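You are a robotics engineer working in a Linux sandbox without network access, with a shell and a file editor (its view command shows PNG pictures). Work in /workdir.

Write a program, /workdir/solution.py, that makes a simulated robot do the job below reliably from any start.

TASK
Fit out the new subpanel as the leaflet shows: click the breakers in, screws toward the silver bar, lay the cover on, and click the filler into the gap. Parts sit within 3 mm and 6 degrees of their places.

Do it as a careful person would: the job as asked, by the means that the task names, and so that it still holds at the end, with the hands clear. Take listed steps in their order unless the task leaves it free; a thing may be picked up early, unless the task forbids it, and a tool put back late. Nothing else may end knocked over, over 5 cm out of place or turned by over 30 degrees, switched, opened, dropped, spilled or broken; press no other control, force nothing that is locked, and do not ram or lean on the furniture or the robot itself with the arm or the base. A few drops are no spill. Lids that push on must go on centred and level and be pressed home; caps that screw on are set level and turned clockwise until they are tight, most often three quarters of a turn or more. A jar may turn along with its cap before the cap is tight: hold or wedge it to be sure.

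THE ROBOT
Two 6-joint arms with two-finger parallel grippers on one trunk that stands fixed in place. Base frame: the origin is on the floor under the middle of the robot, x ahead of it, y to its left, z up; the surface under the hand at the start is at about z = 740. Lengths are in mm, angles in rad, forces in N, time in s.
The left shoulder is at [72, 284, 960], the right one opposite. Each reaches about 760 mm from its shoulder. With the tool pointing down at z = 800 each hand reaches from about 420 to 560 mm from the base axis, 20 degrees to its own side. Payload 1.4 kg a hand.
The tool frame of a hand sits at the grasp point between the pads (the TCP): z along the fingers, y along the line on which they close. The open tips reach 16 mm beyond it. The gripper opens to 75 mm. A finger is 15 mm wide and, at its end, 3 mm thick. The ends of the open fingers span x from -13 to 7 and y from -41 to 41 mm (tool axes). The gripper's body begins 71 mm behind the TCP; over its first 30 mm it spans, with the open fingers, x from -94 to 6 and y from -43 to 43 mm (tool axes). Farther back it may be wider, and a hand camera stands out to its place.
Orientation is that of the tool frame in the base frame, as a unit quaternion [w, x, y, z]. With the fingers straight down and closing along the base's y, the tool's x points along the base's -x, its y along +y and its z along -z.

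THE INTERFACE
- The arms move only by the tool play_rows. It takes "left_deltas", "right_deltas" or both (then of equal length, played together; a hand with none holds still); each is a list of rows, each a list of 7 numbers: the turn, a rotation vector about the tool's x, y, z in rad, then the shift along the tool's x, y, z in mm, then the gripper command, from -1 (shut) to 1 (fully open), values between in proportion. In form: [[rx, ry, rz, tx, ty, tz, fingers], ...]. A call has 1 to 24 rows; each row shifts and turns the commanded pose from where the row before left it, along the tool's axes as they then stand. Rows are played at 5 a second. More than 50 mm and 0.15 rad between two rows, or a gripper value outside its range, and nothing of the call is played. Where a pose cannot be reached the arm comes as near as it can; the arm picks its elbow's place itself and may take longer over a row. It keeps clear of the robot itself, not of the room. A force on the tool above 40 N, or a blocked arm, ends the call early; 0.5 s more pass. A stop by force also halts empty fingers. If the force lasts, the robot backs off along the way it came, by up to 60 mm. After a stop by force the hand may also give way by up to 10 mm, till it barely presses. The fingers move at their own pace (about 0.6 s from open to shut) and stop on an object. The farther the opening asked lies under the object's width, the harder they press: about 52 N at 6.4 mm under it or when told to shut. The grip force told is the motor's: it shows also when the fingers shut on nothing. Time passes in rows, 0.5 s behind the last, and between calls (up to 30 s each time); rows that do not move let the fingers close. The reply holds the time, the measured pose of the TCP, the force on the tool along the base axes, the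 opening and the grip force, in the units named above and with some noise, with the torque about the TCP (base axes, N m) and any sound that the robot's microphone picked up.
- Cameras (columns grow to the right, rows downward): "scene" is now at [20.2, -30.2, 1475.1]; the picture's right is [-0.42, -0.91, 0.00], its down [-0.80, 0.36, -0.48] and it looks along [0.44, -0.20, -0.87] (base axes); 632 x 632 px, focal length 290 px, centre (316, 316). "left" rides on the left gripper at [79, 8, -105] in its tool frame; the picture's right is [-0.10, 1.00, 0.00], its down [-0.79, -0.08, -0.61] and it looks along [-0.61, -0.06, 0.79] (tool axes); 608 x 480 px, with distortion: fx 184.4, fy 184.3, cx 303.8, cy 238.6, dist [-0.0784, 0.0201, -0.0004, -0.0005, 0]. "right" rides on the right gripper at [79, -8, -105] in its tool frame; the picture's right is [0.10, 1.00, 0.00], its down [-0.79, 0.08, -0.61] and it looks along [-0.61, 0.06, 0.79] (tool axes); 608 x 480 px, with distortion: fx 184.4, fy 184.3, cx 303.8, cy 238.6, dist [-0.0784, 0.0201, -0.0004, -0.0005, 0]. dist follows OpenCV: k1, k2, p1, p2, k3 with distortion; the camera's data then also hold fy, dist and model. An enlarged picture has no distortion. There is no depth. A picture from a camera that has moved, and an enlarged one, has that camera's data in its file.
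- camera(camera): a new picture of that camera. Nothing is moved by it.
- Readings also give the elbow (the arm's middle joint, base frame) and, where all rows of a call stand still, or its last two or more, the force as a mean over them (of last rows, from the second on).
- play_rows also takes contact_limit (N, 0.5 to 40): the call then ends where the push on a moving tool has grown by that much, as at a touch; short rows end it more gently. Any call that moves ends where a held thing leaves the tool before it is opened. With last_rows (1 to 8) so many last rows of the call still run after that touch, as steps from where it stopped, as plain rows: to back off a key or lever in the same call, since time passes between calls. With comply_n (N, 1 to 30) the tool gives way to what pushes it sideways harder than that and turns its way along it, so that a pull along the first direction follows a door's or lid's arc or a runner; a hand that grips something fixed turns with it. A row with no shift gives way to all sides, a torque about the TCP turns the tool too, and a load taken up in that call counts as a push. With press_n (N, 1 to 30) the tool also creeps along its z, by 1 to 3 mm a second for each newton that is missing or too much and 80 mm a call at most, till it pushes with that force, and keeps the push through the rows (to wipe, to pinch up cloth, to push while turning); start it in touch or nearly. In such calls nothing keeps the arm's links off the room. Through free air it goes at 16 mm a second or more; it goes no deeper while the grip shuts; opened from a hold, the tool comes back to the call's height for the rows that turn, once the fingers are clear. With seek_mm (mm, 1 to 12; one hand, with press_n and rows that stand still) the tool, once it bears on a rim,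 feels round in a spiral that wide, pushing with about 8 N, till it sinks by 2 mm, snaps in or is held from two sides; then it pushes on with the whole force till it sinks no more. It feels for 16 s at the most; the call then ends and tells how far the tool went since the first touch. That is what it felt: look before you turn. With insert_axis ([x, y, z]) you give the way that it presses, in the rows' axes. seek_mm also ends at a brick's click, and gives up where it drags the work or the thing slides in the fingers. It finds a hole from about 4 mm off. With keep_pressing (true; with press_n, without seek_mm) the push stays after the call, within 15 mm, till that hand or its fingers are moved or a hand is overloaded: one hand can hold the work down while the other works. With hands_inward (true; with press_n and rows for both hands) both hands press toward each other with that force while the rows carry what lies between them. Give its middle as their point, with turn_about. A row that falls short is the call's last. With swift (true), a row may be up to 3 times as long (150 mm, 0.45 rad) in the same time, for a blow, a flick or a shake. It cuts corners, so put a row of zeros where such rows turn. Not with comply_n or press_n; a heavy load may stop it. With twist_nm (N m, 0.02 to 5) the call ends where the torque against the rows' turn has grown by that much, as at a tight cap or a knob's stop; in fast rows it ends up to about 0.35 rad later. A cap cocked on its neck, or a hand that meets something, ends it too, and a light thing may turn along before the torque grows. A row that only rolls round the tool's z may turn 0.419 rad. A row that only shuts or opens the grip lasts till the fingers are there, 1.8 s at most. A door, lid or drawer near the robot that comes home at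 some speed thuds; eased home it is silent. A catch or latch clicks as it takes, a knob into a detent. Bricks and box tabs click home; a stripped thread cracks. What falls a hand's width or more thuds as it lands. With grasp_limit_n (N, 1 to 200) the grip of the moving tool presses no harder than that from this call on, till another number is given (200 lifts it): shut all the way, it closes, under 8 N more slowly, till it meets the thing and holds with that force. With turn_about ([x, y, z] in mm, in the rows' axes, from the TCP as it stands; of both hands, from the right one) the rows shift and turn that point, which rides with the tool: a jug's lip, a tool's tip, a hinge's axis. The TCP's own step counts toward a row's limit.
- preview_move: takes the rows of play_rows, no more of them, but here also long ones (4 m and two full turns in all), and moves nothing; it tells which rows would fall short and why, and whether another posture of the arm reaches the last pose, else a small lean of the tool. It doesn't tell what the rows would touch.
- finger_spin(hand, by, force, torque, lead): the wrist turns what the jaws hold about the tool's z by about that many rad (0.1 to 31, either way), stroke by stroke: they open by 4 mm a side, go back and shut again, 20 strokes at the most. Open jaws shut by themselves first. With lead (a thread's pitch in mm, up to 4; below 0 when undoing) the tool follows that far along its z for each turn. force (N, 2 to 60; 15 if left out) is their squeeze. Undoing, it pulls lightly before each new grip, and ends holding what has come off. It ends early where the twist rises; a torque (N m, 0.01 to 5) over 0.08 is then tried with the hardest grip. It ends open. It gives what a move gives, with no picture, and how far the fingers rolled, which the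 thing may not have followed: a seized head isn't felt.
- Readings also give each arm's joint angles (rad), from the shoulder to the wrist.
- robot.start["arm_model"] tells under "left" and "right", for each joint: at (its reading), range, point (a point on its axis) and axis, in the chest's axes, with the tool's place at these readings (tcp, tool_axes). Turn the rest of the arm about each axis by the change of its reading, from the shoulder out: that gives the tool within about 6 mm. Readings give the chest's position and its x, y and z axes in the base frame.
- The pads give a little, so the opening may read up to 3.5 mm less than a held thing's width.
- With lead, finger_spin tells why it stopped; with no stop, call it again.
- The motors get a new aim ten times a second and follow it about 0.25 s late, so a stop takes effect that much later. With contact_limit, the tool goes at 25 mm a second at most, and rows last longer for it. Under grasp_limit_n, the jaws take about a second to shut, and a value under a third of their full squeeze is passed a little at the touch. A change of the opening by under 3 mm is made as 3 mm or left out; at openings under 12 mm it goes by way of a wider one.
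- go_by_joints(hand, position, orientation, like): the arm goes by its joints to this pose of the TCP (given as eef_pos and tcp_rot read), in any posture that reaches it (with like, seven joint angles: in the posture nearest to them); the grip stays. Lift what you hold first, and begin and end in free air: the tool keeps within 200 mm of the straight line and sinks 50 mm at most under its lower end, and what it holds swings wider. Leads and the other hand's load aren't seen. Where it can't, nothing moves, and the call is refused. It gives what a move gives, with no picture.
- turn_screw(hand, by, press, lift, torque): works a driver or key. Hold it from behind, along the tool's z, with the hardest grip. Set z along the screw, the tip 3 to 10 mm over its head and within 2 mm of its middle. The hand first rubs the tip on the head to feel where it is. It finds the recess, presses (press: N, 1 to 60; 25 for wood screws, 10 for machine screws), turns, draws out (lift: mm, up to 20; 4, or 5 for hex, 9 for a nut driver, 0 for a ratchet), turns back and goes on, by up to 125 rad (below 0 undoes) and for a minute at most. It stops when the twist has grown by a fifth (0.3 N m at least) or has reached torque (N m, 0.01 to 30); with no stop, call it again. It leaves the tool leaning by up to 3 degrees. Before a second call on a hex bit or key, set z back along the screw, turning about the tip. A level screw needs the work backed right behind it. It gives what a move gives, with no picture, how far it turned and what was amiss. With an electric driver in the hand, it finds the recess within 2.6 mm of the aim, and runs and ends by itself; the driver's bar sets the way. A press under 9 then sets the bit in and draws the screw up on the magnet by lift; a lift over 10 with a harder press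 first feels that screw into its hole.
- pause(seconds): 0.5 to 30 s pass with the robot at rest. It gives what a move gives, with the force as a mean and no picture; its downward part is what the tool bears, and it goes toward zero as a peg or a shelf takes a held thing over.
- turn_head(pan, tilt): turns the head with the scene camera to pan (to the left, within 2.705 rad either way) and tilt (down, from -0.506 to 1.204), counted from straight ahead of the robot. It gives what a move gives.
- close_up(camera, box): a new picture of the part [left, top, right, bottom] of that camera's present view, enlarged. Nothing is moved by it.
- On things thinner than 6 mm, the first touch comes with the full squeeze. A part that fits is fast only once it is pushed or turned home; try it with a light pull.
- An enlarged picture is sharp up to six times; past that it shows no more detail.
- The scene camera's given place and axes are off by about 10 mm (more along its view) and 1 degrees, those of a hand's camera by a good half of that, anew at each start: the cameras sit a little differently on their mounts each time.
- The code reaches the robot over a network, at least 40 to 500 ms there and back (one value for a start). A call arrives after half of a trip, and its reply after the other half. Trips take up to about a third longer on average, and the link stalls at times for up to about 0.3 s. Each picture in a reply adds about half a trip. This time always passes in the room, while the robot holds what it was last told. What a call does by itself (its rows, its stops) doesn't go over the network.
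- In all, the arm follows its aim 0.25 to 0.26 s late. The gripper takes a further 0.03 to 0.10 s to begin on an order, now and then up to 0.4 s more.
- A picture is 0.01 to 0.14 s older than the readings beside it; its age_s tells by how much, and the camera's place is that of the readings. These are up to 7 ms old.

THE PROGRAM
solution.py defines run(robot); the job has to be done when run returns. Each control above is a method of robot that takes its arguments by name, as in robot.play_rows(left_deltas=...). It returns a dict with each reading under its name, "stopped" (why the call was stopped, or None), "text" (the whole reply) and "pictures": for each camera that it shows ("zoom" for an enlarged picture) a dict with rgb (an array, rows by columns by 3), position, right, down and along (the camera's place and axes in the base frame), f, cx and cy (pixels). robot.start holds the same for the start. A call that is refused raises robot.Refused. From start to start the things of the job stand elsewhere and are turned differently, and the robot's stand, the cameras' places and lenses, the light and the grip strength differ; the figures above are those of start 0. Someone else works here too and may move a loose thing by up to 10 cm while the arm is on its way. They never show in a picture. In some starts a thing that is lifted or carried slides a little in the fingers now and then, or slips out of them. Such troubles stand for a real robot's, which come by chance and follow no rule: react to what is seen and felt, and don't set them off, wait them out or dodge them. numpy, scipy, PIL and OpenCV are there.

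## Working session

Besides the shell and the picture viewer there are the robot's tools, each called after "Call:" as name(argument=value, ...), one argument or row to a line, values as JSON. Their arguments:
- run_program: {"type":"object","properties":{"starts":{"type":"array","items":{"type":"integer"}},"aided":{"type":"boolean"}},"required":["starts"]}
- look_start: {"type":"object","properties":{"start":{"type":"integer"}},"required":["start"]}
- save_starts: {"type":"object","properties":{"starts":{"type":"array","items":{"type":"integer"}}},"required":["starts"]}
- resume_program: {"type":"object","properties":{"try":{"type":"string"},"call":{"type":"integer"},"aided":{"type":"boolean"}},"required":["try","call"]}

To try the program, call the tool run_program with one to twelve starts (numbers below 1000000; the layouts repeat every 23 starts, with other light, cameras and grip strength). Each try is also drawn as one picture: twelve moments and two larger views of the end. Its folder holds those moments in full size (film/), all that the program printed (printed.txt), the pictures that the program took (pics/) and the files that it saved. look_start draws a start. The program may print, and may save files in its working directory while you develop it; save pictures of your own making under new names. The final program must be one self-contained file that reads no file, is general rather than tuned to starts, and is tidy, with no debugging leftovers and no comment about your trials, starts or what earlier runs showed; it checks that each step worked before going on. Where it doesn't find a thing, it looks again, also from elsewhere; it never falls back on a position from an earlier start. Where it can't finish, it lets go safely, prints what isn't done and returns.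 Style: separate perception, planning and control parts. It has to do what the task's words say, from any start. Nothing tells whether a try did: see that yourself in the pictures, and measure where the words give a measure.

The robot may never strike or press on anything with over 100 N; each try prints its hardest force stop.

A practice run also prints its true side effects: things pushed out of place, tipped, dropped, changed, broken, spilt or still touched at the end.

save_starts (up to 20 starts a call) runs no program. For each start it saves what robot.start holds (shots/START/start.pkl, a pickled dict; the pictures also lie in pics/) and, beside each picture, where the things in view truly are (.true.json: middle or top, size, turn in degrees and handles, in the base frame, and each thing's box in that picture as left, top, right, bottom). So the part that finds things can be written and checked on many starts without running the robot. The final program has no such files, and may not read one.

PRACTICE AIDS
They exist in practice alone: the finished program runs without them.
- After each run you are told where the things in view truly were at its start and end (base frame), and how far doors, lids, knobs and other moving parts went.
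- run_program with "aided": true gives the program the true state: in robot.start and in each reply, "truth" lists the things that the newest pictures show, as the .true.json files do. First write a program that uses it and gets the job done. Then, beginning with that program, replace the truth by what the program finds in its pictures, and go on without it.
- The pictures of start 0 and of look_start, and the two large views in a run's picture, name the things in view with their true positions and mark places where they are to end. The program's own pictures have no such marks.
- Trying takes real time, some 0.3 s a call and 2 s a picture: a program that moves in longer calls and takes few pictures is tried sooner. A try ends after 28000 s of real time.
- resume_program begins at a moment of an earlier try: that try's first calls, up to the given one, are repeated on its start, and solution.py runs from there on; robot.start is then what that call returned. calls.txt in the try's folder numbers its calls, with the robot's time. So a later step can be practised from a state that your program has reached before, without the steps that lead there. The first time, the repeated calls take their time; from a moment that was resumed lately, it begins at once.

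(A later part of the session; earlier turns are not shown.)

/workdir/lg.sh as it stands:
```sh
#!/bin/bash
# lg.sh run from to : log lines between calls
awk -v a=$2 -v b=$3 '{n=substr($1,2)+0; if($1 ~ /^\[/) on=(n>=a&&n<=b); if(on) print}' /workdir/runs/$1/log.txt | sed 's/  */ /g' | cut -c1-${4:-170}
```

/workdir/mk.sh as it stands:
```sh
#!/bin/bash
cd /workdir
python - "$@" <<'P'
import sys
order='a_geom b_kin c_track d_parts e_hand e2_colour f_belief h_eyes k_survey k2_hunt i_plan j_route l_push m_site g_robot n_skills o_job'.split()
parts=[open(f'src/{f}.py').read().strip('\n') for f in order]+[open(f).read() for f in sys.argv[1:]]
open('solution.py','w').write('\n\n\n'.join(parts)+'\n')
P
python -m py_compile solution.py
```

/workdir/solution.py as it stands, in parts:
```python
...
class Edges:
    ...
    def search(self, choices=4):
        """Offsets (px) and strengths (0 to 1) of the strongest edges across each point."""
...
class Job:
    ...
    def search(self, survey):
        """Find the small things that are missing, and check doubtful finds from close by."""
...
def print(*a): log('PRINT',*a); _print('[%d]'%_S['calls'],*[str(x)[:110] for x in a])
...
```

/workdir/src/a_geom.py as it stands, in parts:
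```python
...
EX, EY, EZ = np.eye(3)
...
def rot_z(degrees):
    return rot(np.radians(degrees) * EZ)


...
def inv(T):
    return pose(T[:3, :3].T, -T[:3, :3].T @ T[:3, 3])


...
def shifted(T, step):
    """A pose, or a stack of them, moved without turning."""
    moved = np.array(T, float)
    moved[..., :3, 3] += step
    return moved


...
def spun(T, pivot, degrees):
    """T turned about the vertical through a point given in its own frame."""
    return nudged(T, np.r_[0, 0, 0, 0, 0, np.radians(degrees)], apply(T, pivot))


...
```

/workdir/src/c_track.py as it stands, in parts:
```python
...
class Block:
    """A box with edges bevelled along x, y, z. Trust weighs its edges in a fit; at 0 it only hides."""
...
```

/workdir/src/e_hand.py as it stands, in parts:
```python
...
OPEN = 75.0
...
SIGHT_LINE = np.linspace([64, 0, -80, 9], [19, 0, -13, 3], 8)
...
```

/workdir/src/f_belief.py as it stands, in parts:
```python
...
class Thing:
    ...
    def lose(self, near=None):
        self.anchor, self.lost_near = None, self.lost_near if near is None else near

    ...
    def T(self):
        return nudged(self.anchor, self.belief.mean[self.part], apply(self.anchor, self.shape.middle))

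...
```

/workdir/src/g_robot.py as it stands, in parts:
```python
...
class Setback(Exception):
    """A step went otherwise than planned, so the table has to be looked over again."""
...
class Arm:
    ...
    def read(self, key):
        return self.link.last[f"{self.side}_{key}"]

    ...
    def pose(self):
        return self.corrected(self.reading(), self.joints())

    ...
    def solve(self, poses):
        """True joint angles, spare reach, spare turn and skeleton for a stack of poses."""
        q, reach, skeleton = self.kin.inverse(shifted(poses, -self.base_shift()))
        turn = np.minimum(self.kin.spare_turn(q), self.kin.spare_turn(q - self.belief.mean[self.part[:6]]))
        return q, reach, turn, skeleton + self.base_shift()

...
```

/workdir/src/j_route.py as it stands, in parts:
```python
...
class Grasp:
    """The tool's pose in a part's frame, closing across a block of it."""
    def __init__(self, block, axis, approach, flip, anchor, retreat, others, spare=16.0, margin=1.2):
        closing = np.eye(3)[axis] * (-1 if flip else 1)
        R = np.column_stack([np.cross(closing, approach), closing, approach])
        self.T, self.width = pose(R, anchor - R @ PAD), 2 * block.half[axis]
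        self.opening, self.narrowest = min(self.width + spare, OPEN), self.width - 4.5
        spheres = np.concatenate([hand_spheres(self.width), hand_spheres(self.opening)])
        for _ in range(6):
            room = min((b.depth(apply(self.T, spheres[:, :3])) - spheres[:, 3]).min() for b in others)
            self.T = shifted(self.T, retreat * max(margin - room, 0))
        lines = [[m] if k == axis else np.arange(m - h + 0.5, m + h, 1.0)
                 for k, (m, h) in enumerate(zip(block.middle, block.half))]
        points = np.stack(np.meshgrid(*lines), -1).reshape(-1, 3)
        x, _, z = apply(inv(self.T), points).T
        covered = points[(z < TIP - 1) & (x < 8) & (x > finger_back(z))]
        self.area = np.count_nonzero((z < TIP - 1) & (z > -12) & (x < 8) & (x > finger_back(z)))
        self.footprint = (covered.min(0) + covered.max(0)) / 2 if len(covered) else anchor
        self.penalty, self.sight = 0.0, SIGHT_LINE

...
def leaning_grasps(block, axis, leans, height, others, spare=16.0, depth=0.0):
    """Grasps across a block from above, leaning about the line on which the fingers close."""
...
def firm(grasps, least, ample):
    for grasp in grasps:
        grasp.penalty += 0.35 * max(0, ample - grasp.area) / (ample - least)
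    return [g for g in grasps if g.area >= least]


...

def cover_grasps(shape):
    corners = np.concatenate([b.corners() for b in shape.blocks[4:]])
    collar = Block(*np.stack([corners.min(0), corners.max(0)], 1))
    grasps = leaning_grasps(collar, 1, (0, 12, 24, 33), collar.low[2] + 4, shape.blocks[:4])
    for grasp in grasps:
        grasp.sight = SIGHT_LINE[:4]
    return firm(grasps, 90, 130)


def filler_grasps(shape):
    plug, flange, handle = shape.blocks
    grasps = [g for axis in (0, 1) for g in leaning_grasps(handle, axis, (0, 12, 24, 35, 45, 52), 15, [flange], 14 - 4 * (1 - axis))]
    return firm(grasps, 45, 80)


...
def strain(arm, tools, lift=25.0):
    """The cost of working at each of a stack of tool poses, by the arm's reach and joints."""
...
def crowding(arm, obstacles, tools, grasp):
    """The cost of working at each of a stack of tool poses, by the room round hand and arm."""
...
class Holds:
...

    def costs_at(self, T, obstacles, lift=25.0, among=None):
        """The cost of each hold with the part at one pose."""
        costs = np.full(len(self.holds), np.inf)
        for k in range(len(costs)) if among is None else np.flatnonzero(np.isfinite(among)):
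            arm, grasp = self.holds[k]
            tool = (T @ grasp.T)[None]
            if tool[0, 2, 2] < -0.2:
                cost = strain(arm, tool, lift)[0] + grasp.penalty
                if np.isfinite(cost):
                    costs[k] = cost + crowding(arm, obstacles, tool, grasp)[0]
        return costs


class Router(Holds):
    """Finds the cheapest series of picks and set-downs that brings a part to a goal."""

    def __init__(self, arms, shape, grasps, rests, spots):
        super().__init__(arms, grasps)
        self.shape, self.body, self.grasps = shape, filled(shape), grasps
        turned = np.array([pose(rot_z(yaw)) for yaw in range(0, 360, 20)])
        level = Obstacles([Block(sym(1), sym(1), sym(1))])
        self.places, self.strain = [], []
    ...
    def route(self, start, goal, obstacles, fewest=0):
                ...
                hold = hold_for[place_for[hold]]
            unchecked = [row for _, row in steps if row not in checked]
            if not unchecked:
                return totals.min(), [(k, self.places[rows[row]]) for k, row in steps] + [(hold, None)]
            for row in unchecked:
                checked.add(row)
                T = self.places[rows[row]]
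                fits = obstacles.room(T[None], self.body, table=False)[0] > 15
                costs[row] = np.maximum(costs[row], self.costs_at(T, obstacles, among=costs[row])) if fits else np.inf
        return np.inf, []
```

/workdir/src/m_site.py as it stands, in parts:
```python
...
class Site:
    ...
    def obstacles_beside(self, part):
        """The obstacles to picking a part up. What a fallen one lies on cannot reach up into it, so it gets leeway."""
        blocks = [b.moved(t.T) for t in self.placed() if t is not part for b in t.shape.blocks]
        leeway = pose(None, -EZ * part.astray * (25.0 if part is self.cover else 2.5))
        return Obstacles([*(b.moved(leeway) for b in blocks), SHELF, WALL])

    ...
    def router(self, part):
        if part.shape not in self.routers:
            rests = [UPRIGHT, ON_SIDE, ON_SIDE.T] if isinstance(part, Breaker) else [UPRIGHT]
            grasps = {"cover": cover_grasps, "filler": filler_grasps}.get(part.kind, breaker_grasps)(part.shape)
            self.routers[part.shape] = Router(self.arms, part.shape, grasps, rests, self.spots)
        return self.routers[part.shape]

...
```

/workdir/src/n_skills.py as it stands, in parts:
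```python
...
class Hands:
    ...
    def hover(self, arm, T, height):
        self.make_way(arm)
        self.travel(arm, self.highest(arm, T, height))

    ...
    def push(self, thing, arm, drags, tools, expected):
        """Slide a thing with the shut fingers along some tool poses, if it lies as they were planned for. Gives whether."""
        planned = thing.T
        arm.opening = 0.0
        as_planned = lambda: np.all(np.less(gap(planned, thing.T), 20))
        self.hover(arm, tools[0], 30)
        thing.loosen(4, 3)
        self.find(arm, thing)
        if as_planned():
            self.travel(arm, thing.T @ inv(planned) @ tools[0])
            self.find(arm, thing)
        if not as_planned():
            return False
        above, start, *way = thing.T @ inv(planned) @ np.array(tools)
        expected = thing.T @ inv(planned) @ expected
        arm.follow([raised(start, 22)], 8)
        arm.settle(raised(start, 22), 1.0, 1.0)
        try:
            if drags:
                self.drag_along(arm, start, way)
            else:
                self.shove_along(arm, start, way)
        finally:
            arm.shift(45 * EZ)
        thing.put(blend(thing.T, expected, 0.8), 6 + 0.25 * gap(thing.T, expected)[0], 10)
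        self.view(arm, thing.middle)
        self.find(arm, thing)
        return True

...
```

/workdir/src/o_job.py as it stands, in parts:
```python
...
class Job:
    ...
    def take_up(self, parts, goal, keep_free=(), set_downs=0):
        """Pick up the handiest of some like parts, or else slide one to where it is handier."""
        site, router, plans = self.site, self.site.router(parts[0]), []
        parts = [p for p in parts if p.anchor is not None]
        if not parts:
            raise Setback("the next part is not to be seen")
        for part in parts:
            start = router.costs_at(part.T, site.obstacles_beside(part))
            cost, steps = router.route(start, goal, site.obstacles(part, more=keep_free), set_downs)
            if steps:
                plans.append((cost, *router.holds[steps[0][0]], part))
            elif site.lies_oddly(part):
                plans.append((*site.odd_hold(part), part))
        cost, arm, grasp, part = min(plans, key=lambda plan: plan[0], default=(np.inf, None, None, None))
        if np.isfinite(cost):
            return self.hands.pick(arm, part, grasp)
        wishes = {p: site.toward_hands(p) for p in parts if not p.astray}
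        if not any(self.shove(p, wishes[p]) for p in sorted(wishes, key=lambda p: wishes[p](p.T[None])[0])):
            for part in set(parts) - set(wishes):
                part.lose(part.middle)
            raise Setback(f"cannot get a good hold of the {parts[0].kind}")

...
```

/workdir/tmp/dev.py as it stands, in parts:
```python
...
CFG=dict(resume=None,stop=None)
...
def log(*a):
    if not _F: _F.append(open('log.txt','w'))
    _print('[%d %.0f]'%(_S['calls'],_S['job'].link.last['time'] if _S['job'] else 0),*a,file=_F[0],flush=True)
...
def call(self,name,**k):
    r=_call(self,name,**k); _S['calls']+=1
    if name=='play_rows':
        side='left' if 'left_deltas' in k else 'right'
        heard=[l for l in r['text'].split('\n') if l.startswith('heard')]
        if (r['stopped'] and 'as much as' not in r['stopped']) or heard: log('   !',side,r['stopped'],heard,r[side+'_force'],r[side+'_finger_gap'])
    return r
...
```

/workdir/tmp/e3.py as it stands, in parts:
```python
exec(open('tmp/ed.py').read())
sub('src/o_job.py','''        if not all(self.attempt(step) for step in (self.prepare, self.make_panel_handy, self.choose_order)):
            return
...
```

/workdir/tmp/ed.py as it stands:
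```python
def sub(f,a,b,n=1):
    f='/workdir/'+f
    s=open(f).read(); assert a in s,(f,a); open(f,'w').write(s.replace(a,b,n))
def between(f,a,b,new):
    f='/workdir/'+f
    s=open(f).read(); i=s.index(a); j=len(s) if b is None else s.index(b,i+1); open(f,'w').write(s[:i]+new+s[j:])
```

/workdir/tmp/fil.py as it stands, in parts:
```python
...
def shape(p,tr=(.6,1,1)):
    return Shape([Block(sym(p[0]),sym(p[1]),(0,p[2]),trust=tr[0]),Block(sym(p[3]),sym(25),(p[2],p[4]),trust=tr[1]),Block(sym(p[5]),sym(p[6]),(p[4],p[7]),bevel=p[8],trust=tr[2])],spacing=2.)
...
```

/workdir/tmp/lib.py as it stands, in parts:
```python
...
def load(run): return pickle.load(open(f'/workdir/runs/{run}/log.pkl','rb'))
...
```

```bash
cd /workdir && cat > tmp/e4.py <<'E'
exec(open('tmp/ed.py').read())
sub('src/j_route.py','self.penalty, self.sight = 0.0, SIGHT_LINE','self.penalty, self.sight, self.makeshift = 0.0, SIGHT_LINE, False')
between('src/j_route.py','def cover_grasps(shape):','def filler_grasps','''def cover_grasps(shape):
    """By the collar round its window. Off its middle the cover slowly sags, so that is only for rescuing it."""
    corners = np.concatenate([b.corners() for b in shape.blocks[4:]])
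    collar, grasps = Block(*np.stack([corners.min(0), corners.max(0)], 1)), []
    for offset in (0, -25, 25, -50, 50):
        for grasp in leaning_grasps(collar, 1, (0, 12, 24, 33), collar.low[2] + 4, shape.blocks[:4]):
            grasp.T, grasp.sight = shifted(grasp.T, offset * EX), SIGHT_LINE[:4]
            grasp.makeshift, grasp.penalty = offset != 0, np.sqrt(abs(offset))
            grasps.append(grasp)
    return firm(grasps, 90, 130)


''')
between('src/j_route.py','    def costs_at(self, T, obstacles','class Router','''    def costs_at(self, T, obstacles, lift=25.0, among=None):
        """The cost of each hold with the part at one pose; among those that are picked, or else all but makeshifts."""
        costs = np.full(len(self.holds), np.inf)
        for k, (arm, grasp) in enumerate(self.holds):
            tool = (T @ grasp.T)[None]
            if tool[0, 2, 2] < -0.2 and (not grasp.makeshift if among is None else among[k]):
                cost = strain(arm, tool, lift)[0] + grasp.penalty
                if np.isfinite(cost):
                    costs[k] = cost + crowding(arm, obstacles, tool, grasp)[0]
        return costs


''')
sub('src/j_route.py','''                costs[row] = np.maximum(costs[row], self.costs_at(T, obstacles, among=costs[row])) if fits else np.inf
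''','''                among = np.isfinite(costs[row]) & fits
                costs[row] = np.maximum(costs[row], self.costs_at(T, obstacles, among=among))
''')
sub('src/o_job.py','''            start = router.costs_at(part.T, site.obstacles_beside(part))
''','''            among = [part.astray or not grasp.makeshift for _, grasp in router.holds]
            start = router.costs_at(part.T, site.obstacles_beside(part), among=among)
''')
E
python tmp/e4.py; grep -n "among" src/*.py; cat > tmp/cfg_cover.py <<'E'
# deliberate drops of the cover on its way over the panel's rim
_rng=np.random.default_rng(int(time.time()*1000)%100000); _n=[0]
_li=Hands.lower_into
def li(self,arm,seat,stages,beyond=0.0):
    if arm.load is self.site.cover and _n[0]<CFG.get('drops',4):
        _n[0]+=1; panel=self.site.panel; goal=panel.T@shifted(seat,[0,0,56])@inv(arm.hold)
        for _ in range(200):
            off=rot_z(_rng.uniform(0,110))@[_rng.uniform(70,210),0,_rng.uniform(0,60)]
            P=spun(shifted(goal,off),np.zeros(3),_rng.uniform(-10,45)); _,re,tu,_=arm.solve(P[None])
            if re[0]>3 and tu[0]>.05: break
        self.hover(arm,P,0)
        log('  DROP',arm.load.kind,off)
        g=min(2*(arm.grasp.width+10)/OPEN-1,1); self.link.call('play_rows',**{arm.side+'_deltas':[[0.0]*6+[g]]*4})
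        lost,arm.load,arm.opening=arm.load,None,arm.grasp.opening; lost.lose(arm.pose()[:3,3]); raise Setback('dropped '+lost.kind)
    return _li(self,arm,seat,stages,beyond)
Hands.lower_into=li
Job.TRIES_PER_STEP=12
Grasp.makeshift=False
E
cat tmp/cfg_cover.py > tmp/cfg.py; echo "CFG.update(resume='054_start29/ck_clear_hands.pkl',drops=5)" >> tmp/cfg.py; cat >> tmp/cfg.py <<'E'
_run=Job.run
def run_(self): self.stale=True; _run(self)
Job.run=run_
E
./mk.sh tmp/dev.py tmp/cfg.py
```

```text
src/j_route.py:171:    def costs_at(self, T, obstacles, lift=25.0, among=None):
src/j_route.py:172:        """The cost of each hold with the part at one pose; among those that are picked, or else all but makeshifts."""
src/j_route.py:176:            if tool[0, 2, 2] < -0.2 and (not grasp.makeshift if among is None else among[k]):
src/j_route.py:236:                among = np.isfinite(costs[row]) & fits
src/j_route.py:237:                costs[row] = np.maximum(costs[row], self.costs_at(T, obstacles, among=among))
src/m_site.py:46:        """Deal the kinds out anew among the loose breakers, by all that has been seen of them."""
src/o_job.py:173:            among = [part.astray or not grasp.makeshift for _, grasp in router.holds]
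src/o_job.py:174:            start = router.costs_at(part.T, site.obstacles_beside(part), among=among)
```

Call:
resume_program(
  try="054_start29",
  call=1283,
  aided=true,
)

```text
start 29: the program ran to its end; ended at 3151 s after 484 calls; force stops 0; side effects: none; picture: runs/056_start29/film.png
truly, at the start (base frame, mm): new subpanel middle [578.0, -34.0, 774.0], turned -88.0 degrees; subpanel cover middle [782.0, 345.0, 750.0], turned 74.0 degrees; double breaker middle [423.0, 402.0, 765.0], turned -14.0 degrees; twenty amp breaker middle [354.0, 190.0, 752.0], turned 37.0 degrees; fifteen amp breaker middle [331.0, -514.0, 752.0], turned 53.0 degrees; ground fault breaker middle [386.0, 9.0, 752.0], turned -140.0 degrees; twenty amp breaker middle [551.0, 308.0, 752.0], turned 69.0 degrees; fifteen amp breaker middle [640.0, -264.0, 752.0], turned -76.0 degrees; fifteen amp breaker middle [353.0, -98.0, 752.0], turned 36.0 degrees; twenty amp breaker middle [501.0, -249.0, 752.0], turned -74.0 degrees; filler plate middle [629.0, -439.0, 750.0], turned -76.0 degrees
truly, at the end (base frame, mm): new subpanel middle [404.0, -36.0, 774.0], turned -89.0 degrees; subpanel cover middle [405.0, -35.0, 810.0], turned -89.0 degrees; double breaker middle [417.0, 66.0, 794.0], turned -89.0 degrees; twenty amp breaker middle [421.0, -149.0, 794.0], turned -89.0 degrees; fifteen amp breaker middle [421.0, -99.0, 794.0], turned -89.0 degrees; ground fault breaker middle [419.0, -23.0, 794.0], turned -88.0 degrees; twenty amp breaker middle [419.0, -48.0, 794.0], turned -88.0 degrees; fifteen amp breaker middle [418.0, 3.0, 794.0], turned -88.0 degrees; fifteen amp breaker middle [421.0, -124.0, 794.0], turned -89.0 degrees; twenty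 amp breaker middle [418.0, 28.0, 794.0], turned -89.0 degrees; filler plate middle [420.0, -73.0, 821.0], turned -90.0 degrees
[1351] Setback: dropped cover
[1385] Setback: dropped cover
[1426] Setback: dropped cover
[1496] Setback: dropped cover
[1532] Setback: dropped cover
[1767] The subpanel is fitted out.
[1767] FINISHED real 948
```

```bash
cd /workdir && grep "pick\|DROP\|hunt\|set_down\|install\|inhand.*FAILED\|PRINT\|push\|drag\|  ! " runs/056_start29/log.txt | sed 's/  */ /g' | cut -c1-170; grep inhand runs/056_start29/log.txt | head -6 | sed 's/  */ /g'
```

```text
[1296 2230] hunt #1 41s [547. 35.] T:[539. 39. 801.] t19 | 1.88 [549. 35. 798.] t19 | 1.40 [526. 21. 819.] t27 | 1.35 [538. 34. 822.] t13
[1300 2278] pick left cover N-33/108 [546.9 34.7 799.5]
[1317 2307] set_down left [360. 349.5 750.6] [0. 0. 1.]
[1333 2333] pick left cover N-12/119 [364.5 352.5 750.6]
[1347 2352] install left cover N-12/119
[1350 2362] DROP cover [-16.9 130.7 58.1]
[1351 2364] PRINT Setback: dropped cover
[1365 2373] hunt #18 37s [408. 90.] T:[376. 114. 813.] t20 | 1.91 [383. 112. 811.] t20 | 1.38 [399. 110. 794.] t24 | 1.34 [379. 107. 825.] t12
[1369 2420] pick left cover N-12/119 [383. 111.8 811.3]
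[1382 2443] install left cover N-12/119
[1384 2447] DROP cover [28.1 72.8 59.8]
[1385 2449] PRINT Setback: dropped cover
[1401 2462] hunt #29 42s [453. 33.] T:[460. 44. 824.] t14 | 1.95 [467. 40. 822.] t14 | 1.45 [458. 28. 841.] t18 | 1.40 [472. 31. 819.] t16
[1406 2511] pick left cover N-33/108 [466.8 39.9 822.5]
[1423 2542] install left cover N-33/108
[1425 2545] DROP cover [91.7 16.9 59.2]
[1426 2547] PRINT Setback: dropped cover
[1441 2560] hunt #43 45s [520. -23.] T:[549. -6. 801.] t18 | 1.91 [558. -10. 798.] t18 | 1.45 [540. -11. 834.] t16 | 1.27 [525. -10. 851.] t17
[1446 2610] pick left cover N-33/108 [556.6 -9.9 799.4]
[1467 2652] set_down left [360. 349.5 750.6] [0. 0. 1.]
[1482 2676] pick left cover N-12/119 [361.9 350.6 750.6]
[1492 2690] install left cover N-12/119
[1495 2700] DROP cover [14.9 90. 55.6]
[1496 2702] PRINT Setback: dropped cover
[1510 2711] hunt #58 37s [440. 49.] T:[397. 95. 820.] t22 | 1.90 [404. 92. 818.] t22 | 1.45 [379. 94. 851.] t22 | 1.39 [395. 97. 825.] t16
[1515 2759] pick left cover N-12/119 [403.3 91.9 818.8]
[1529 2784] install left cover N-12/119
[1531 2787] DROP cover [-26.4 72.8 14.1]
[1532 2789] PRINT Setback: dropped cover
[1548 2802] hunt #70 36s [398. 32.] T:[371. 36. 827.] t11 | 1.95 [377. 33. 825.] t11 | 1.45 [380. 30. 819.] t27
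[1553 2851] pick left cover N-12/119 [376.8 32.5 825.2]
[1569 2877] set_down left [360. 349.5 750.6] [0. 0. 1.]
[1583 2899] pick left cover N-12/119 [360.7 350.4 750.6]
[1595 2915] set_down left [360. 349.5 750.6] [0. 0. 1.]
[1605 2930] pick left cover N-12/119 [360.8 350. 750.6]
[1617 2946] install left cover N-12/119
[1660 3001] pick right filler N-35/46 [ 635.6 -447.3 749.9]
[1677 3032] install right filler N-35/46
[1754 3128] ! right None ['heard: snap, pop'] [-0.5, -1.5, 23.7] 10.8
[1762 3138] ! right None ['heard: snap'] [4.6, 2.9, 2.7] 10.8
[1767 3150] PRINT The subpanel is fitted out.
[1767 3150] PRINT FINISHED real 948
[1316 2305] inhand #12 sc 0.62 least 0.62 merit 0.62 moved [-0.4 0.3 -0.8] 0.4deg off nominal [-0.7 0. -0.5] [0.4 0. 0. ] 
[1322 2318] inhand #13 sc 0.61 least 0.61 merit 0.61 moved [-0.5 -0.3 -1.3] 2.3deg off nominal [-1.4 -0.3 -1.5] [ 0.5 -2.3 0. ] 
[1347 2352] inhand #17 sc 0.58 least 0.58 merit 0.58 moved [-0.2 -0.2 -0.2] 0.8deg off nominal [-0.4 -0.1 -0.1] [-0.2 0.7 -0. ] 
[1381 2439] inhand #28 sc 0.66 least 0.66 merit 0.66 moved [ 0.1 -0.1 -0.5] 0.3deg off nominal [-0. -0.1 -0.5] [ 0.2 -0.3 -0.1] 
[1422 2538] inhand #42 sc 0.64 least 0.64 merit 0.64 moved [-0.3 0.6 -0.8] 0.3deg off nominal [-1. -0.1 -0.4] [0.2 0. 0.3] 
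[1466 2649] inhand #52 sc 0.65 least 0.65 merit 0.64 moved [-0.3 0.4 -0.6] 0.3deg off nominal [-0.7 -0.1 -0.3] [ 0.2 -0.1 -0.2] 
```

```bash
cd /workdir && ./lg.sh 056_start29 1677 1767 150 | grep -v "bear\|look right panel\|feel"; for s in 23 28 27 30 33 34 49; do echo == $s; awk '/STEP fit_filler/{on=1} on' runs/054_start$s/log.txt | grep "install\|lowered\|pressed\|heard" | sed 's/  */ /g' | cut -c1-120; done
```

```text
[1677 3032] inhand #97 sc 0.67 least 0.67 merit 0.65 moved [-3.1 -0.8 -1. ] 4.0deg off nominal [-2.6 -0. 0.6] [ 0.2 -4. 0.4] 
[1677 3032] install right filler N-35/46
[1681 3038] inhand #99 sc 0.63 least 0.61 merit 0.63 moved [-0.2 0.1 0.2] 0.4deg off nominal [-2.7 -0.2 0.8] [-0. -3.7 0.3] 
[1687 3046] inhand #101 sc 0.74 least 0.74 merit 0.74 moved [ 0.3 0.1 -0.3] 0.7deg off nominal [-2.5 -0.2 0.4] [ 0.4 -4.3 0.4] 
[1687 3046] rel [-1.4 -1.2 23.8] [-1. 0.3 0.3]
[1693 3054] inhand #103 sc 0.68 least 0.68 merit 0.67 moved [ 0.6 0.3 -0.8] 1.5deg off nominal [-2.2 -0.3 -0.6] [ 1.2 -5.4 0.5] 
[1693 3054] rel [-1.2 -0.3 13.3] [-1.4 0.8 1. ]
[1700 3063] lowered [0.8 1.3 5.6] [ 0.7 -0.5 -0.2] F [-7.0, -3.3, 10.5]
[1719 3086] pressed 8 [-0.9 -2.2 3.9] [ 0.2 0.1 -1.7] F [-1.5, -0.2, 1.3]
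[1725 3091] inhand #105 sc 0.74 least 0.74 merit 0.72 moved [-0.4 0. 0.6] 6.1deg off nominal [-3.2 -0.2 0.4] [2.4 0.5 0.5] 
[1732 3101] inhand #107 sc 0.78 least 0.78 merit 0.78 moved [ 0. -0.2 0.1] 0.7deg off nominal [-3.2 -0.1 0.5] [2. 1.1 0.5] 
[1732 3101] rel [ 1.6 -4.3 24.2] [ 0.5 -0. -0.3]
[1738 3109] inhand #109 sc 0.73 least 0.73 merit 0.73 moved [ 0.1 -0.1 -0.2] 0.6deg off nominal [-3.2 0. 0.2] [1.6 0.7 0.4] 
[1738 3109] rel [ 1.2 -4.3 12.2] [-0.7 -0.1 -0.2]
[1745 3118] lowered [ 0.2 -2.8 1. ] [-0.4 -0.3 0.1] F [-4.0, -1.6, 5.6]
[1754 3128] ! right None ['heard: snap, pop'] [-0.5, -1.5, 23.7] 10.8
[1762 3138] ! right None ['heard: snap'] [4.6, 2.9, 2.7] 10.8
[1763 3139] pressed 9 [-1.7 -3.8 -0.5] [-1. 0.5 -0.3] F [3.0, 2.1, -0.5]
[1764 3142] opening 22 -> 21.6 [1.6, 1.2, 0.2]
[1765 3144] STEP secure real 945
[1765 3144] STEP clear_hands real 945
[1767 3150] PRINT The subpanel is fitted out.
[1767 3150] PRINT FINISHED real 948
== 23
[1056 1558] install right filler N-35/46
[1077 1592] lowered [-0.3 1.1 8.5] [ 0.4 -0. 0. ] F [-4.7, -2.0, 8.9]
[1104 1625] lowered [-0.3 -1.2 0.7] [ 0.1 -0.1 -0.1] F [2.0, -2.0, 5.8]
[1110 1631] ! right None ['heard: snap'] [-4.3, 1.2, 15.8] 11.0
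[1113 1635] pressed 9 [ 1.8 -3.4 0.2] [-0.1 -0.8 0.6] F [-6.4, 1.7, -1.7]
== 28
[1454 1928] install right filler N+0/78
[1477 1953] lowered [-0.2 1.6 2.1] [ 0.4 -0. 0.1] F [-1.7, -0.3, 7.6]
[1483 1958] ! right None ['heard: snap'] [-2.3, -1.5, 17.1] 10.8
[1485 1960] pressed 9 [0.2 0.2 2.5] [ 0.2 -0. -0.1] F [1.5, 0.3, -2.5]
== 27
[1082 1337] install right filler N+0/76
[1107 1364] lowered [ 0.5 -1.1 2.3] [-0.3 0. -0.1] F [5.0, 1.6, 10.8]
[1113 1368] ! right None ['heard: snap'] [-2.9, -0.3, 16.3] 10.8
[1115 1370] pressed 9 [ 0.6 -0.9 2.2] [-0.2 0.1 0.3] F [-0.2, 0.4, 0.6]
== 30
[1188 1490] install right filler N+24/50
[1212 1515] lowered [-1. -1.1 5.4] [-0.2 0.1 0.1] F [-2.7, -0.6, 8.1]
[1230 1532] pressed 8 [1.7 4.8 5.4] [ 1.5 -0.2 -1.3] F [-2.0, -1.3, -0.4]
[1257 1557] lowered [0.1 1.8 0.8] [-0.2 -0.1 -0.2] F [4.1, 2.8, 4.3]
[1271 1569] ! right None ['heard: snap'] [2.8, 0.4, 33.3] 10.9
[1275 1573] pressed 9 [-0.1 2.1 -2.7] [ 1.1 -0.3 0.4] F [-6.7, -3.8, -2.2]
== 33
[1019 1253] install right filler N-35/45
[1042 1276] lowered [ 0.6 -0.8 1. ] [-0.3 -0.1 -0.3] F [-5.4, -0.9, 3.9]
[1047 1280] ! right None ['heard: snap'] [-0.8, -0.8, 15.4] 24.6
[1049 1282] pressed 9 [-0.6 -0.4 -0.3] [-0.5 0.4 0. ] F [-2.1, -1.2, 0.5]
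== 34
[1071 1568] install right filler N+35/45
[1093 1595] lowered [ 0. -0.1 0.9] [ 0.1 -0. 0.3] F [-0.3, 0.6, 3.1]
[1100 1602] ! right None ['heard: snap'] [-6.0, 0.2, 22.1] 24.8
[1102 1604] pressed 9 [ 3.3 0.4 -0.1] [ 0.2 -0.6 0.1] F [5.9, 1.2, -0.6]
== 49
[1061 1340] install right filler N+12/54
[1084 1367] lowered [ 0. -0.4 0.7] [ 0.1 0.1 -0.1] F [-7.4, -4.5, 4.0]
[1093 1375] ! right None ['heard: snap'] [1.6, 1.3, 24.8] 24.8
[1096 1378] pressed 9 [-2.1 0.3 -0.2] [ 0.1 0.7 -0.1] F [-3.6, -1.6, -2.5]
```

```bash
cd /workdir && ./mk.sh && python - <<'E'
import ast,re,collections
src=open('solution.py').read(); t=ast.parse(src)
names=collections.Counter(re.findall(r'[A-Za-z_]\w*',src))
for n in ast.walk(t):
    if isinstance(n,(ast.FunctionDef,ast.ClassDef)) and names[n.name]<2: print('unused def',n.name)
    if isinstance(n,ast.Name) and isinstance(n.ctx,ast.Store) and names[n.id]<2 and n.id!='_': print('unused name',n.id,n.lineno)
    if isinstance(n,ast.Attribute) and isinstance(n.ctx,ast.Store) and names[n.attr]<2: print('unused attr',n.attr)
for f in ast.walk(t):
    if isinstance(f,ast.FunctionDef):
        loads={x.id for x in ast.walk(f) if isinstance(x,ast.Name) and isinstance(x.ctx,ast.Load)}
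        st={x.id for x in ast.walk(f) if isinstance(x,ast.Name) and isinstance(x.ctx,ast.Store)}|{a.arg for a in f.args.args}
        u=st-loads-{'_','self','cls'}
        if u: print(f.name,f.lineno,u)
print(len(src.splitlines()),max(map(len,src.splitlines())),sum(len(l)>120 for l in src.splitlines()))
print([l for l in src.splitlines() if re.search(r'#',l) and not l.startswith('# ==')])
print([l.strip() for l in src.splitlines() if re.search(r'print\(|open\(|truth|pickle',l)])
E
cat src/i_plan.py; cat src/b_kin.py | head -60
```

```text
filler_grasps 1588 {'plug'}
__init__ 128 {'slope'}
reconsider 899 {'view', 'solids', 'fit'}
examine 903 {'solids', 'view'}
screens 2109 {'but', 'view'}
push 2455 {'above'}
2865 133 24
['# Geometry', '# Kinematics', "# Perception: pictures, shapes and the fitting of a shape's edges to a picture", '# The parts of the job, each in its own frame (z up from its base)', '# The hand and the arm as spheres, for clearance', '# Perception: colours', "# Redness and greenness of the toggle against the body, and the body's brightness against the table.", "# The leaflet's drawing from above: where it is on the sheet, and for each kind of part in it", '# the redness and greenness of its middle and its brightness, against the cover drawn round it.', '# Perception: what is believed about the places of things and the errors of the readings', '# Perception: keeping track of things', '# Perception: searching the table', '# Perception: finding a thing that has fallen', '# Planning: clearance and paths', '# Planning: grasps, and routes of a part from grasp to grasp by way of the table', '# Planning: sliding a thing over the table with the shut fingers', '# Planning: the things on the table, and what to do with them next', '# Control: the link to the robot and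 its arms', '# Control: what the hands do. Each skill ends in free air, also when it fails.', '# The job']
['print("Setback:", setback)', 'print("Not done, still to go in: " + ", ".join(self.undone()) if self.undone() else "The subpanel is fitted out.")']
# ======================================================================================
# Planning: clearance and paths
# ======================================================================================

class Obstacles:
    """The table and a set of boxes above it."""

    def __init__(self, blocks):
        self.middles, self.halves, self.axes = (
            np.array([getattr(b, key) for b in blocks], np.float32) for key in ("middle", "half", "axes"))
        self.reach = np.einsum("bij,bj->bi", np.abs(self.axes), self.halves)

    def clearance(self, centres, radii, cap=30.0, table=True):
        """For each row of spheres the least room left, up to the cap."""
        room = np.full(centres.shape[:2], cap, np.float32)
        if table:
            room = np.minimum(room, centres[..., 2] - radii - TABLE)
        flat, room = centres.reshape(-1, 3).astype(np.float32), room.reshape(-1)
        radii = np.broadcast_to(radii, centres.shape[:2]).reshape(-1)
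        low, high = (flat - radii[:, None]).min(0) - cap, (flat + radii[:, None]).max(0) + cap
        for k in np.flatnonzero(((self.middles + self.reach > low) & (self.middles - self.reach < high)).all(1)):
            d = np.abs((flat - self.middles[k]) @ self.axes[k]) - self.halves[k]
            outside = np.maximum(d, 0)
            depth = np.sqrt(np.einsum("pi,pi->p", outside, outside)) + np.minimum(d.max(1), 0)
            room = np.minimum(room, depth - radii)
        return room.reshape(centres.shape[:2]).min(1)

    def room(self, poses, spheres, **options):
        """The same for spheres that ride with each of a stack of poses."""
        centres = spheres[:, :3] @ poses[:, :3, :3].transpose(0, 2, 1) + poses[:, None, :3, 3]
        return self.clearance(centres, spheres[:, 3], **options)


def filled(shape, size=14.0):
    """Spheres that fill a shape's blocks."""
    spheres = []
    for block in shape.blocks:
        radius = min(block.half.min(), size / 2)
        lines = [np.linspace(radius - h, h - radius, 1 + int(np.ceil(2 * (h - radius) / size))) for h in block.half]
        grid = np.stack(np.meshgrid(*lines), -1).reshape(-1, 3)
        spheres.append(np.column_stack([block.middle + grid @ block.axes.T, np.full(len(grid), radius)]))
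    return np.concatenate(spheres)


def joint_line(a, b, step=0.06):
    return a + np.linspace(0, 1, 2 + int(np.abs(b - a).max() / step))[:, None] * (b - a)


def find_path(arm, obstacles, spheres, goal, rng, skip=0, margin=14.0):
    """Tool poses along straight lines in joint space to the goal, or None. The most direct routes may be skipped."""
    start, end = arm.solve(np.array([arm.pose(), goal]))[0]

    def room(line):
        poses = arm.place(line)
        links, radii = link_spheres(arm.solve(poses)[3])
        return np.minimum(obstacles.room(poses, spheres), obstacles.clearance(links, radii))

    ends = np.array([start, end])
    tips, slack = arm.place(ends)[:, :3, 3], room(ends) - 1.5
    if slack[1] < -8 or gap(arm.place(end), goal)[0] > 20 or arm.kin.spare_turn(end) < -0.15:
        return None

    def clear(a, b):
        line = joint_line(a, b, 0.03)
        away = np.linalg.norm(arm.place(line)[:, None, :3, 3] - tips, axis=-1)
        return (room(line) >= np.minimum((slack + 0.15 * away).min(1), margin)).all()

    def lifted(q, amount):
        q = q + amount * np.array([0, -0.45, 0.1, 0.05, 0, 0])
        return np.clip(q + max(q[2] - 2.15, 0) * np.array([0, 0.4, -1, 0.4, 0, 0]), *(arm.kin.limits + [0.25, -0.25]).T)

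    routes = [[]] + [[lifted(start, a), lifted(end, a)] for a in (0.3, 0.6, 1.0, 1.5)]
    for k in range(150):
        spread = np.array([0.1, 0.15, 0.25, 0.25, 0.2, 0.3]) * (0.4 + k / 75)
        routes.append([lifted(q + rng.normal(size=6) * spread, rng.uniform(0.2, 1.5)) for q in ends])
    for route in routes[skip:]:
        stops = [start, *route, end]
        if all(clear(a, b) for a, b in zip(stops, stops[1:])):
            line = np.concatenate([joint_line(a, b, 0.09)[1:] for a, b in zip(stops, stops[1:])])
            return [*arm.place(line[:-1]), goal]
    return None
# ======================================================================================
# Kinematics
# ======================================================================================

def signed_angle(a, b, axis):
    return np.arctan2(np.sum(np.cross(a, b) * axis, -1), np.sum(a * b, -1))


class Kinematics:
    """One arm: a base yaw, three parallel pitch joints, a wrist yaw and a roll."""

    JOINTS = [0, 1, 3, 4, 5, 6]

    def __init__(self, model, chest):
        pick = lambda key: np.array(model[key], float)[self.JOINTS]
        self.q0, self.limits = pick("at"), pick("range")
        self.points = pick("point") + chest
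        self.axes = unit(pick("axis"))
        u, _, vt = np.linalg.svd(np.array(model["tool_axes"], float).T)
        self.tool0 = pose(u @ vt, np.array(model["tcp"]) + chest)
        base, shoulder, elbow, wrist, yaw, roll = self.points
        self.base = base
        normal = self.axes[1]
        radial = np.cross(normal, EZ)
        centre = roll + self.axes[5] * ((yaw - roll) @ self.axes[5])
        self.centre_in_tool = apply(inv(self.tool0), centre)
        flat = lambda v: np.array([v @ radial, v[2]])
        slope = lambda v: np.arctan2(-v[1], v[0])
        self.shoulder = np.array([(shoulder - base) @ radial, shoulder[2]])
        links = [flat(elbow - shoulder), flat(wrist - elbow), flat(centre - wrist)]
        self.lengths = [np.linalg.norm(v) for v in links]
        self.reference = np.zeros(6)
        self.signs = np.ones(6)
        stem = unit(centre - wrist)
        self.signs[0] = self.axes[0][2]
        self.signs[4] = np.sign(self.axes[4] @ np.cross(stem, normal))
        self.signs[5] = np.sign(self.axes[5] @ self.tool0[:3, 2])
        self.reference = self.inverse(self.tool0[None], raw=True)[0][0]

    def frames(self, q):
        """Motion of each link away from the model's own posture, for a stack of postures."""
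        turns = (np.asarray(q) - self.q0)[..., None] * self.axes
        steps = np.tile(np.eye(4), turns.shape[:-1] + (1, 1))
        steps[..., :3, :3] = rot(turns.reshape(-1, 3)).reshape(turns.shape + (3,))
        steps[..., :3, 3] = self.points - np.einsum("...kij,kj->...ki", steps[..., :3, :3], self.points)
        for k in range(1, 6):
            steps[..., k, :, :] = steps[..., k - 1, :, :] @ steps[..., k, :, :]
        return steps

    def forward(self, q):
        return self.frames(q)[..., -1, :, :] @ self.tool0

    def jacobian(self, q):
        """Shift of the tool (3 rows) and its turn (3 rows) for each joint."""
        frames = self.frames(q)
        axes = np.einsum("kij,kj->ki", frames[:, :3, :3], self.axes)
        points = np.einsum("kij,kj->ki", frames[:, :3, :3], self.points) + frames[:, :3, 3]
        return np.concatenate([np.cross(axes, (frames[-1] @ self.tool0)[:3, 3] - points), axes], 1).T

    def inverse(self, poses, raw=False):
```

```bash
cd /workdir && cat > tmp/e5.py <<'E'
exec(open('tmp/ed.py').read())
sub('src/b_kin.py','''        slope = lambda v: np.arctan2(-v[1], v[0])
''','')
sub('src/j_route.py','''    plug, flange, handle = shape.blocks
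    grasps = [g for axis in (0, 1) for g in leaning_grasps(handle, axis, (0, 12, 24, 35, 45, 52), 15, [flange], 14 - 4 * (1 - axis))]
    return firm(grasps, 45, 80)''','''    _, flange, handle = shape.blocks
    grasps = [grasp for axis, spare in enumerate((10, 14))
              for grasp in leaning_grasps(handle, axis, (0, 12, 24, 35, 45, 52), 15, [flange], spare)]
    return firm(grasps, 45, 80)''')
sub('src/n_skills.py','above, start, *way = thing.T @ inv(planned) @ np.array(tools)','start, *way = thing.T @ inv(planned) @ np.array(tools[1:])')
E
python tmp/e5.py; grep -n "slope" src/b_kin.py; awk 'length>120{print FILENAME":"FNR": "$0}' src/*.py
```

```text
src/c_track.py:281:     """A fitted pose, with the shares of the shape's edges that were sought and found. Quality needs them in every direction."""
src/c_track.py:315:     return Fit(place(x), x, information, support.sum() / shape.trust.sum(), edges.weights.sum() / shape.trust.sum(), least)
src/c_track.py:326:     """A shrunk picture's edges sorted by direction, to try many poses of a shape quickly. The last map counts against any edge."""
src/d_parts.py:33:     return level if gap(T, level)[1] < 4 and abs((apply(T, shape.middle) - apply(level, shape.middle))[2]) < 12 else None
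src/d_parts.py:85:     return Shape([Block(sym(12.4), sym(20.9), (0, 10), bevel=(1, 1, 0), trust=0.6), Block(sym(12.4), sym(25), (10, 11.7)),
src/e2_colour.py:43:     return {kind: np.nansum(np.log1p(((seen - expected) / [0.3, 0.2, 0.25]) ** 2)) for kind, expected in COLOURS.items()}
src/e2_colour.py:54:     """The colours of the slots in the drawing, squared up to 2 px a millimetre; its yellow label tells where they are."""
src/f_belief.py:40:     """Something that rests level on the table, or else lies astray in any pose. Its place is unknown until it is put."""
src/g_robot.py:169:             if self.load is not None and ("left the tool" in stopped or self.read("finger_gap") < self.grasp.narrowest - 0.5):
src/h_eyes.py:53:         return all(cv2.pointPolygonTest(cv2.convexHull(t.corners[:, :2].astype(np.float32)), point[:2].tolist(), True) < -6
src/h_eyes.py:103:             fit = self.best_fit(view, thing.shape, T, self.belief.relation(arm, thing, RESTING)[1], thing.middle, solids)
src/k2_hunt.py:121:         twists = [np.r_[10 * unit(middle - self.eye), 0, 0, 0]] + [np.r_[0, 0, 0, 0.12 * a] for a in self.view.T[:3, :2].T]
src/k_survey.py:102:         poses = self.sweep(self.coarse, thing.shape, rest, range(0, 360, 6), cells((400, 680), range(-800, 600, 300)), 180)
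src/l_push.py:99:     pushes = [(face, sliding(thing, face, force, length * (1 + face.drags))) for face in faces for force in face.directions
src/m_site.py:34:         self.things += [Breaker(self.belief, kind, double if kind == "double" else single) for kind in self.plan.values()]
src/m_site.py:125:             best = min(best, (costs.min() + shortfall(room[k], 55, 110) + edge[k], places[costs.argmin()]), key=lambda b: b[0])
src/n_skills.py:104:         suits = lambda: gap(planned, part.T)[1] < 45 and workable(arm, self.site.obstacles_beside(part), tool(), arm.opening)
src/n_skills.py:175:         """Slide a thing with the shut fingers along some tool poses, if it lies as they were planned for. Gives whether."""
src/n_skills.py:210:         """Bring the load down by stages of (offset along the row, height), with a look at each. Gives the height left."""
src/n_skills.py:243:         """Put the load in its seat and let go of it there. Retries aim off along the line of sight, which is seen worst."""
src/o_job.py:141:         """Slide a thing one stroke, if any helps; and note how well it follows a finger that only presses on its top."""
src/o_job.py:290:         breakers = [f"the {kind} breaker in slot {int(slot)}" for slot, kind in site.plan.items() if slot not in site.filled()]
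src/o_job.py:298:         print("Not done, still to go in: " + ", ".join(self.undone()) if self.undone() else "The subpanel is fitted out.")
```

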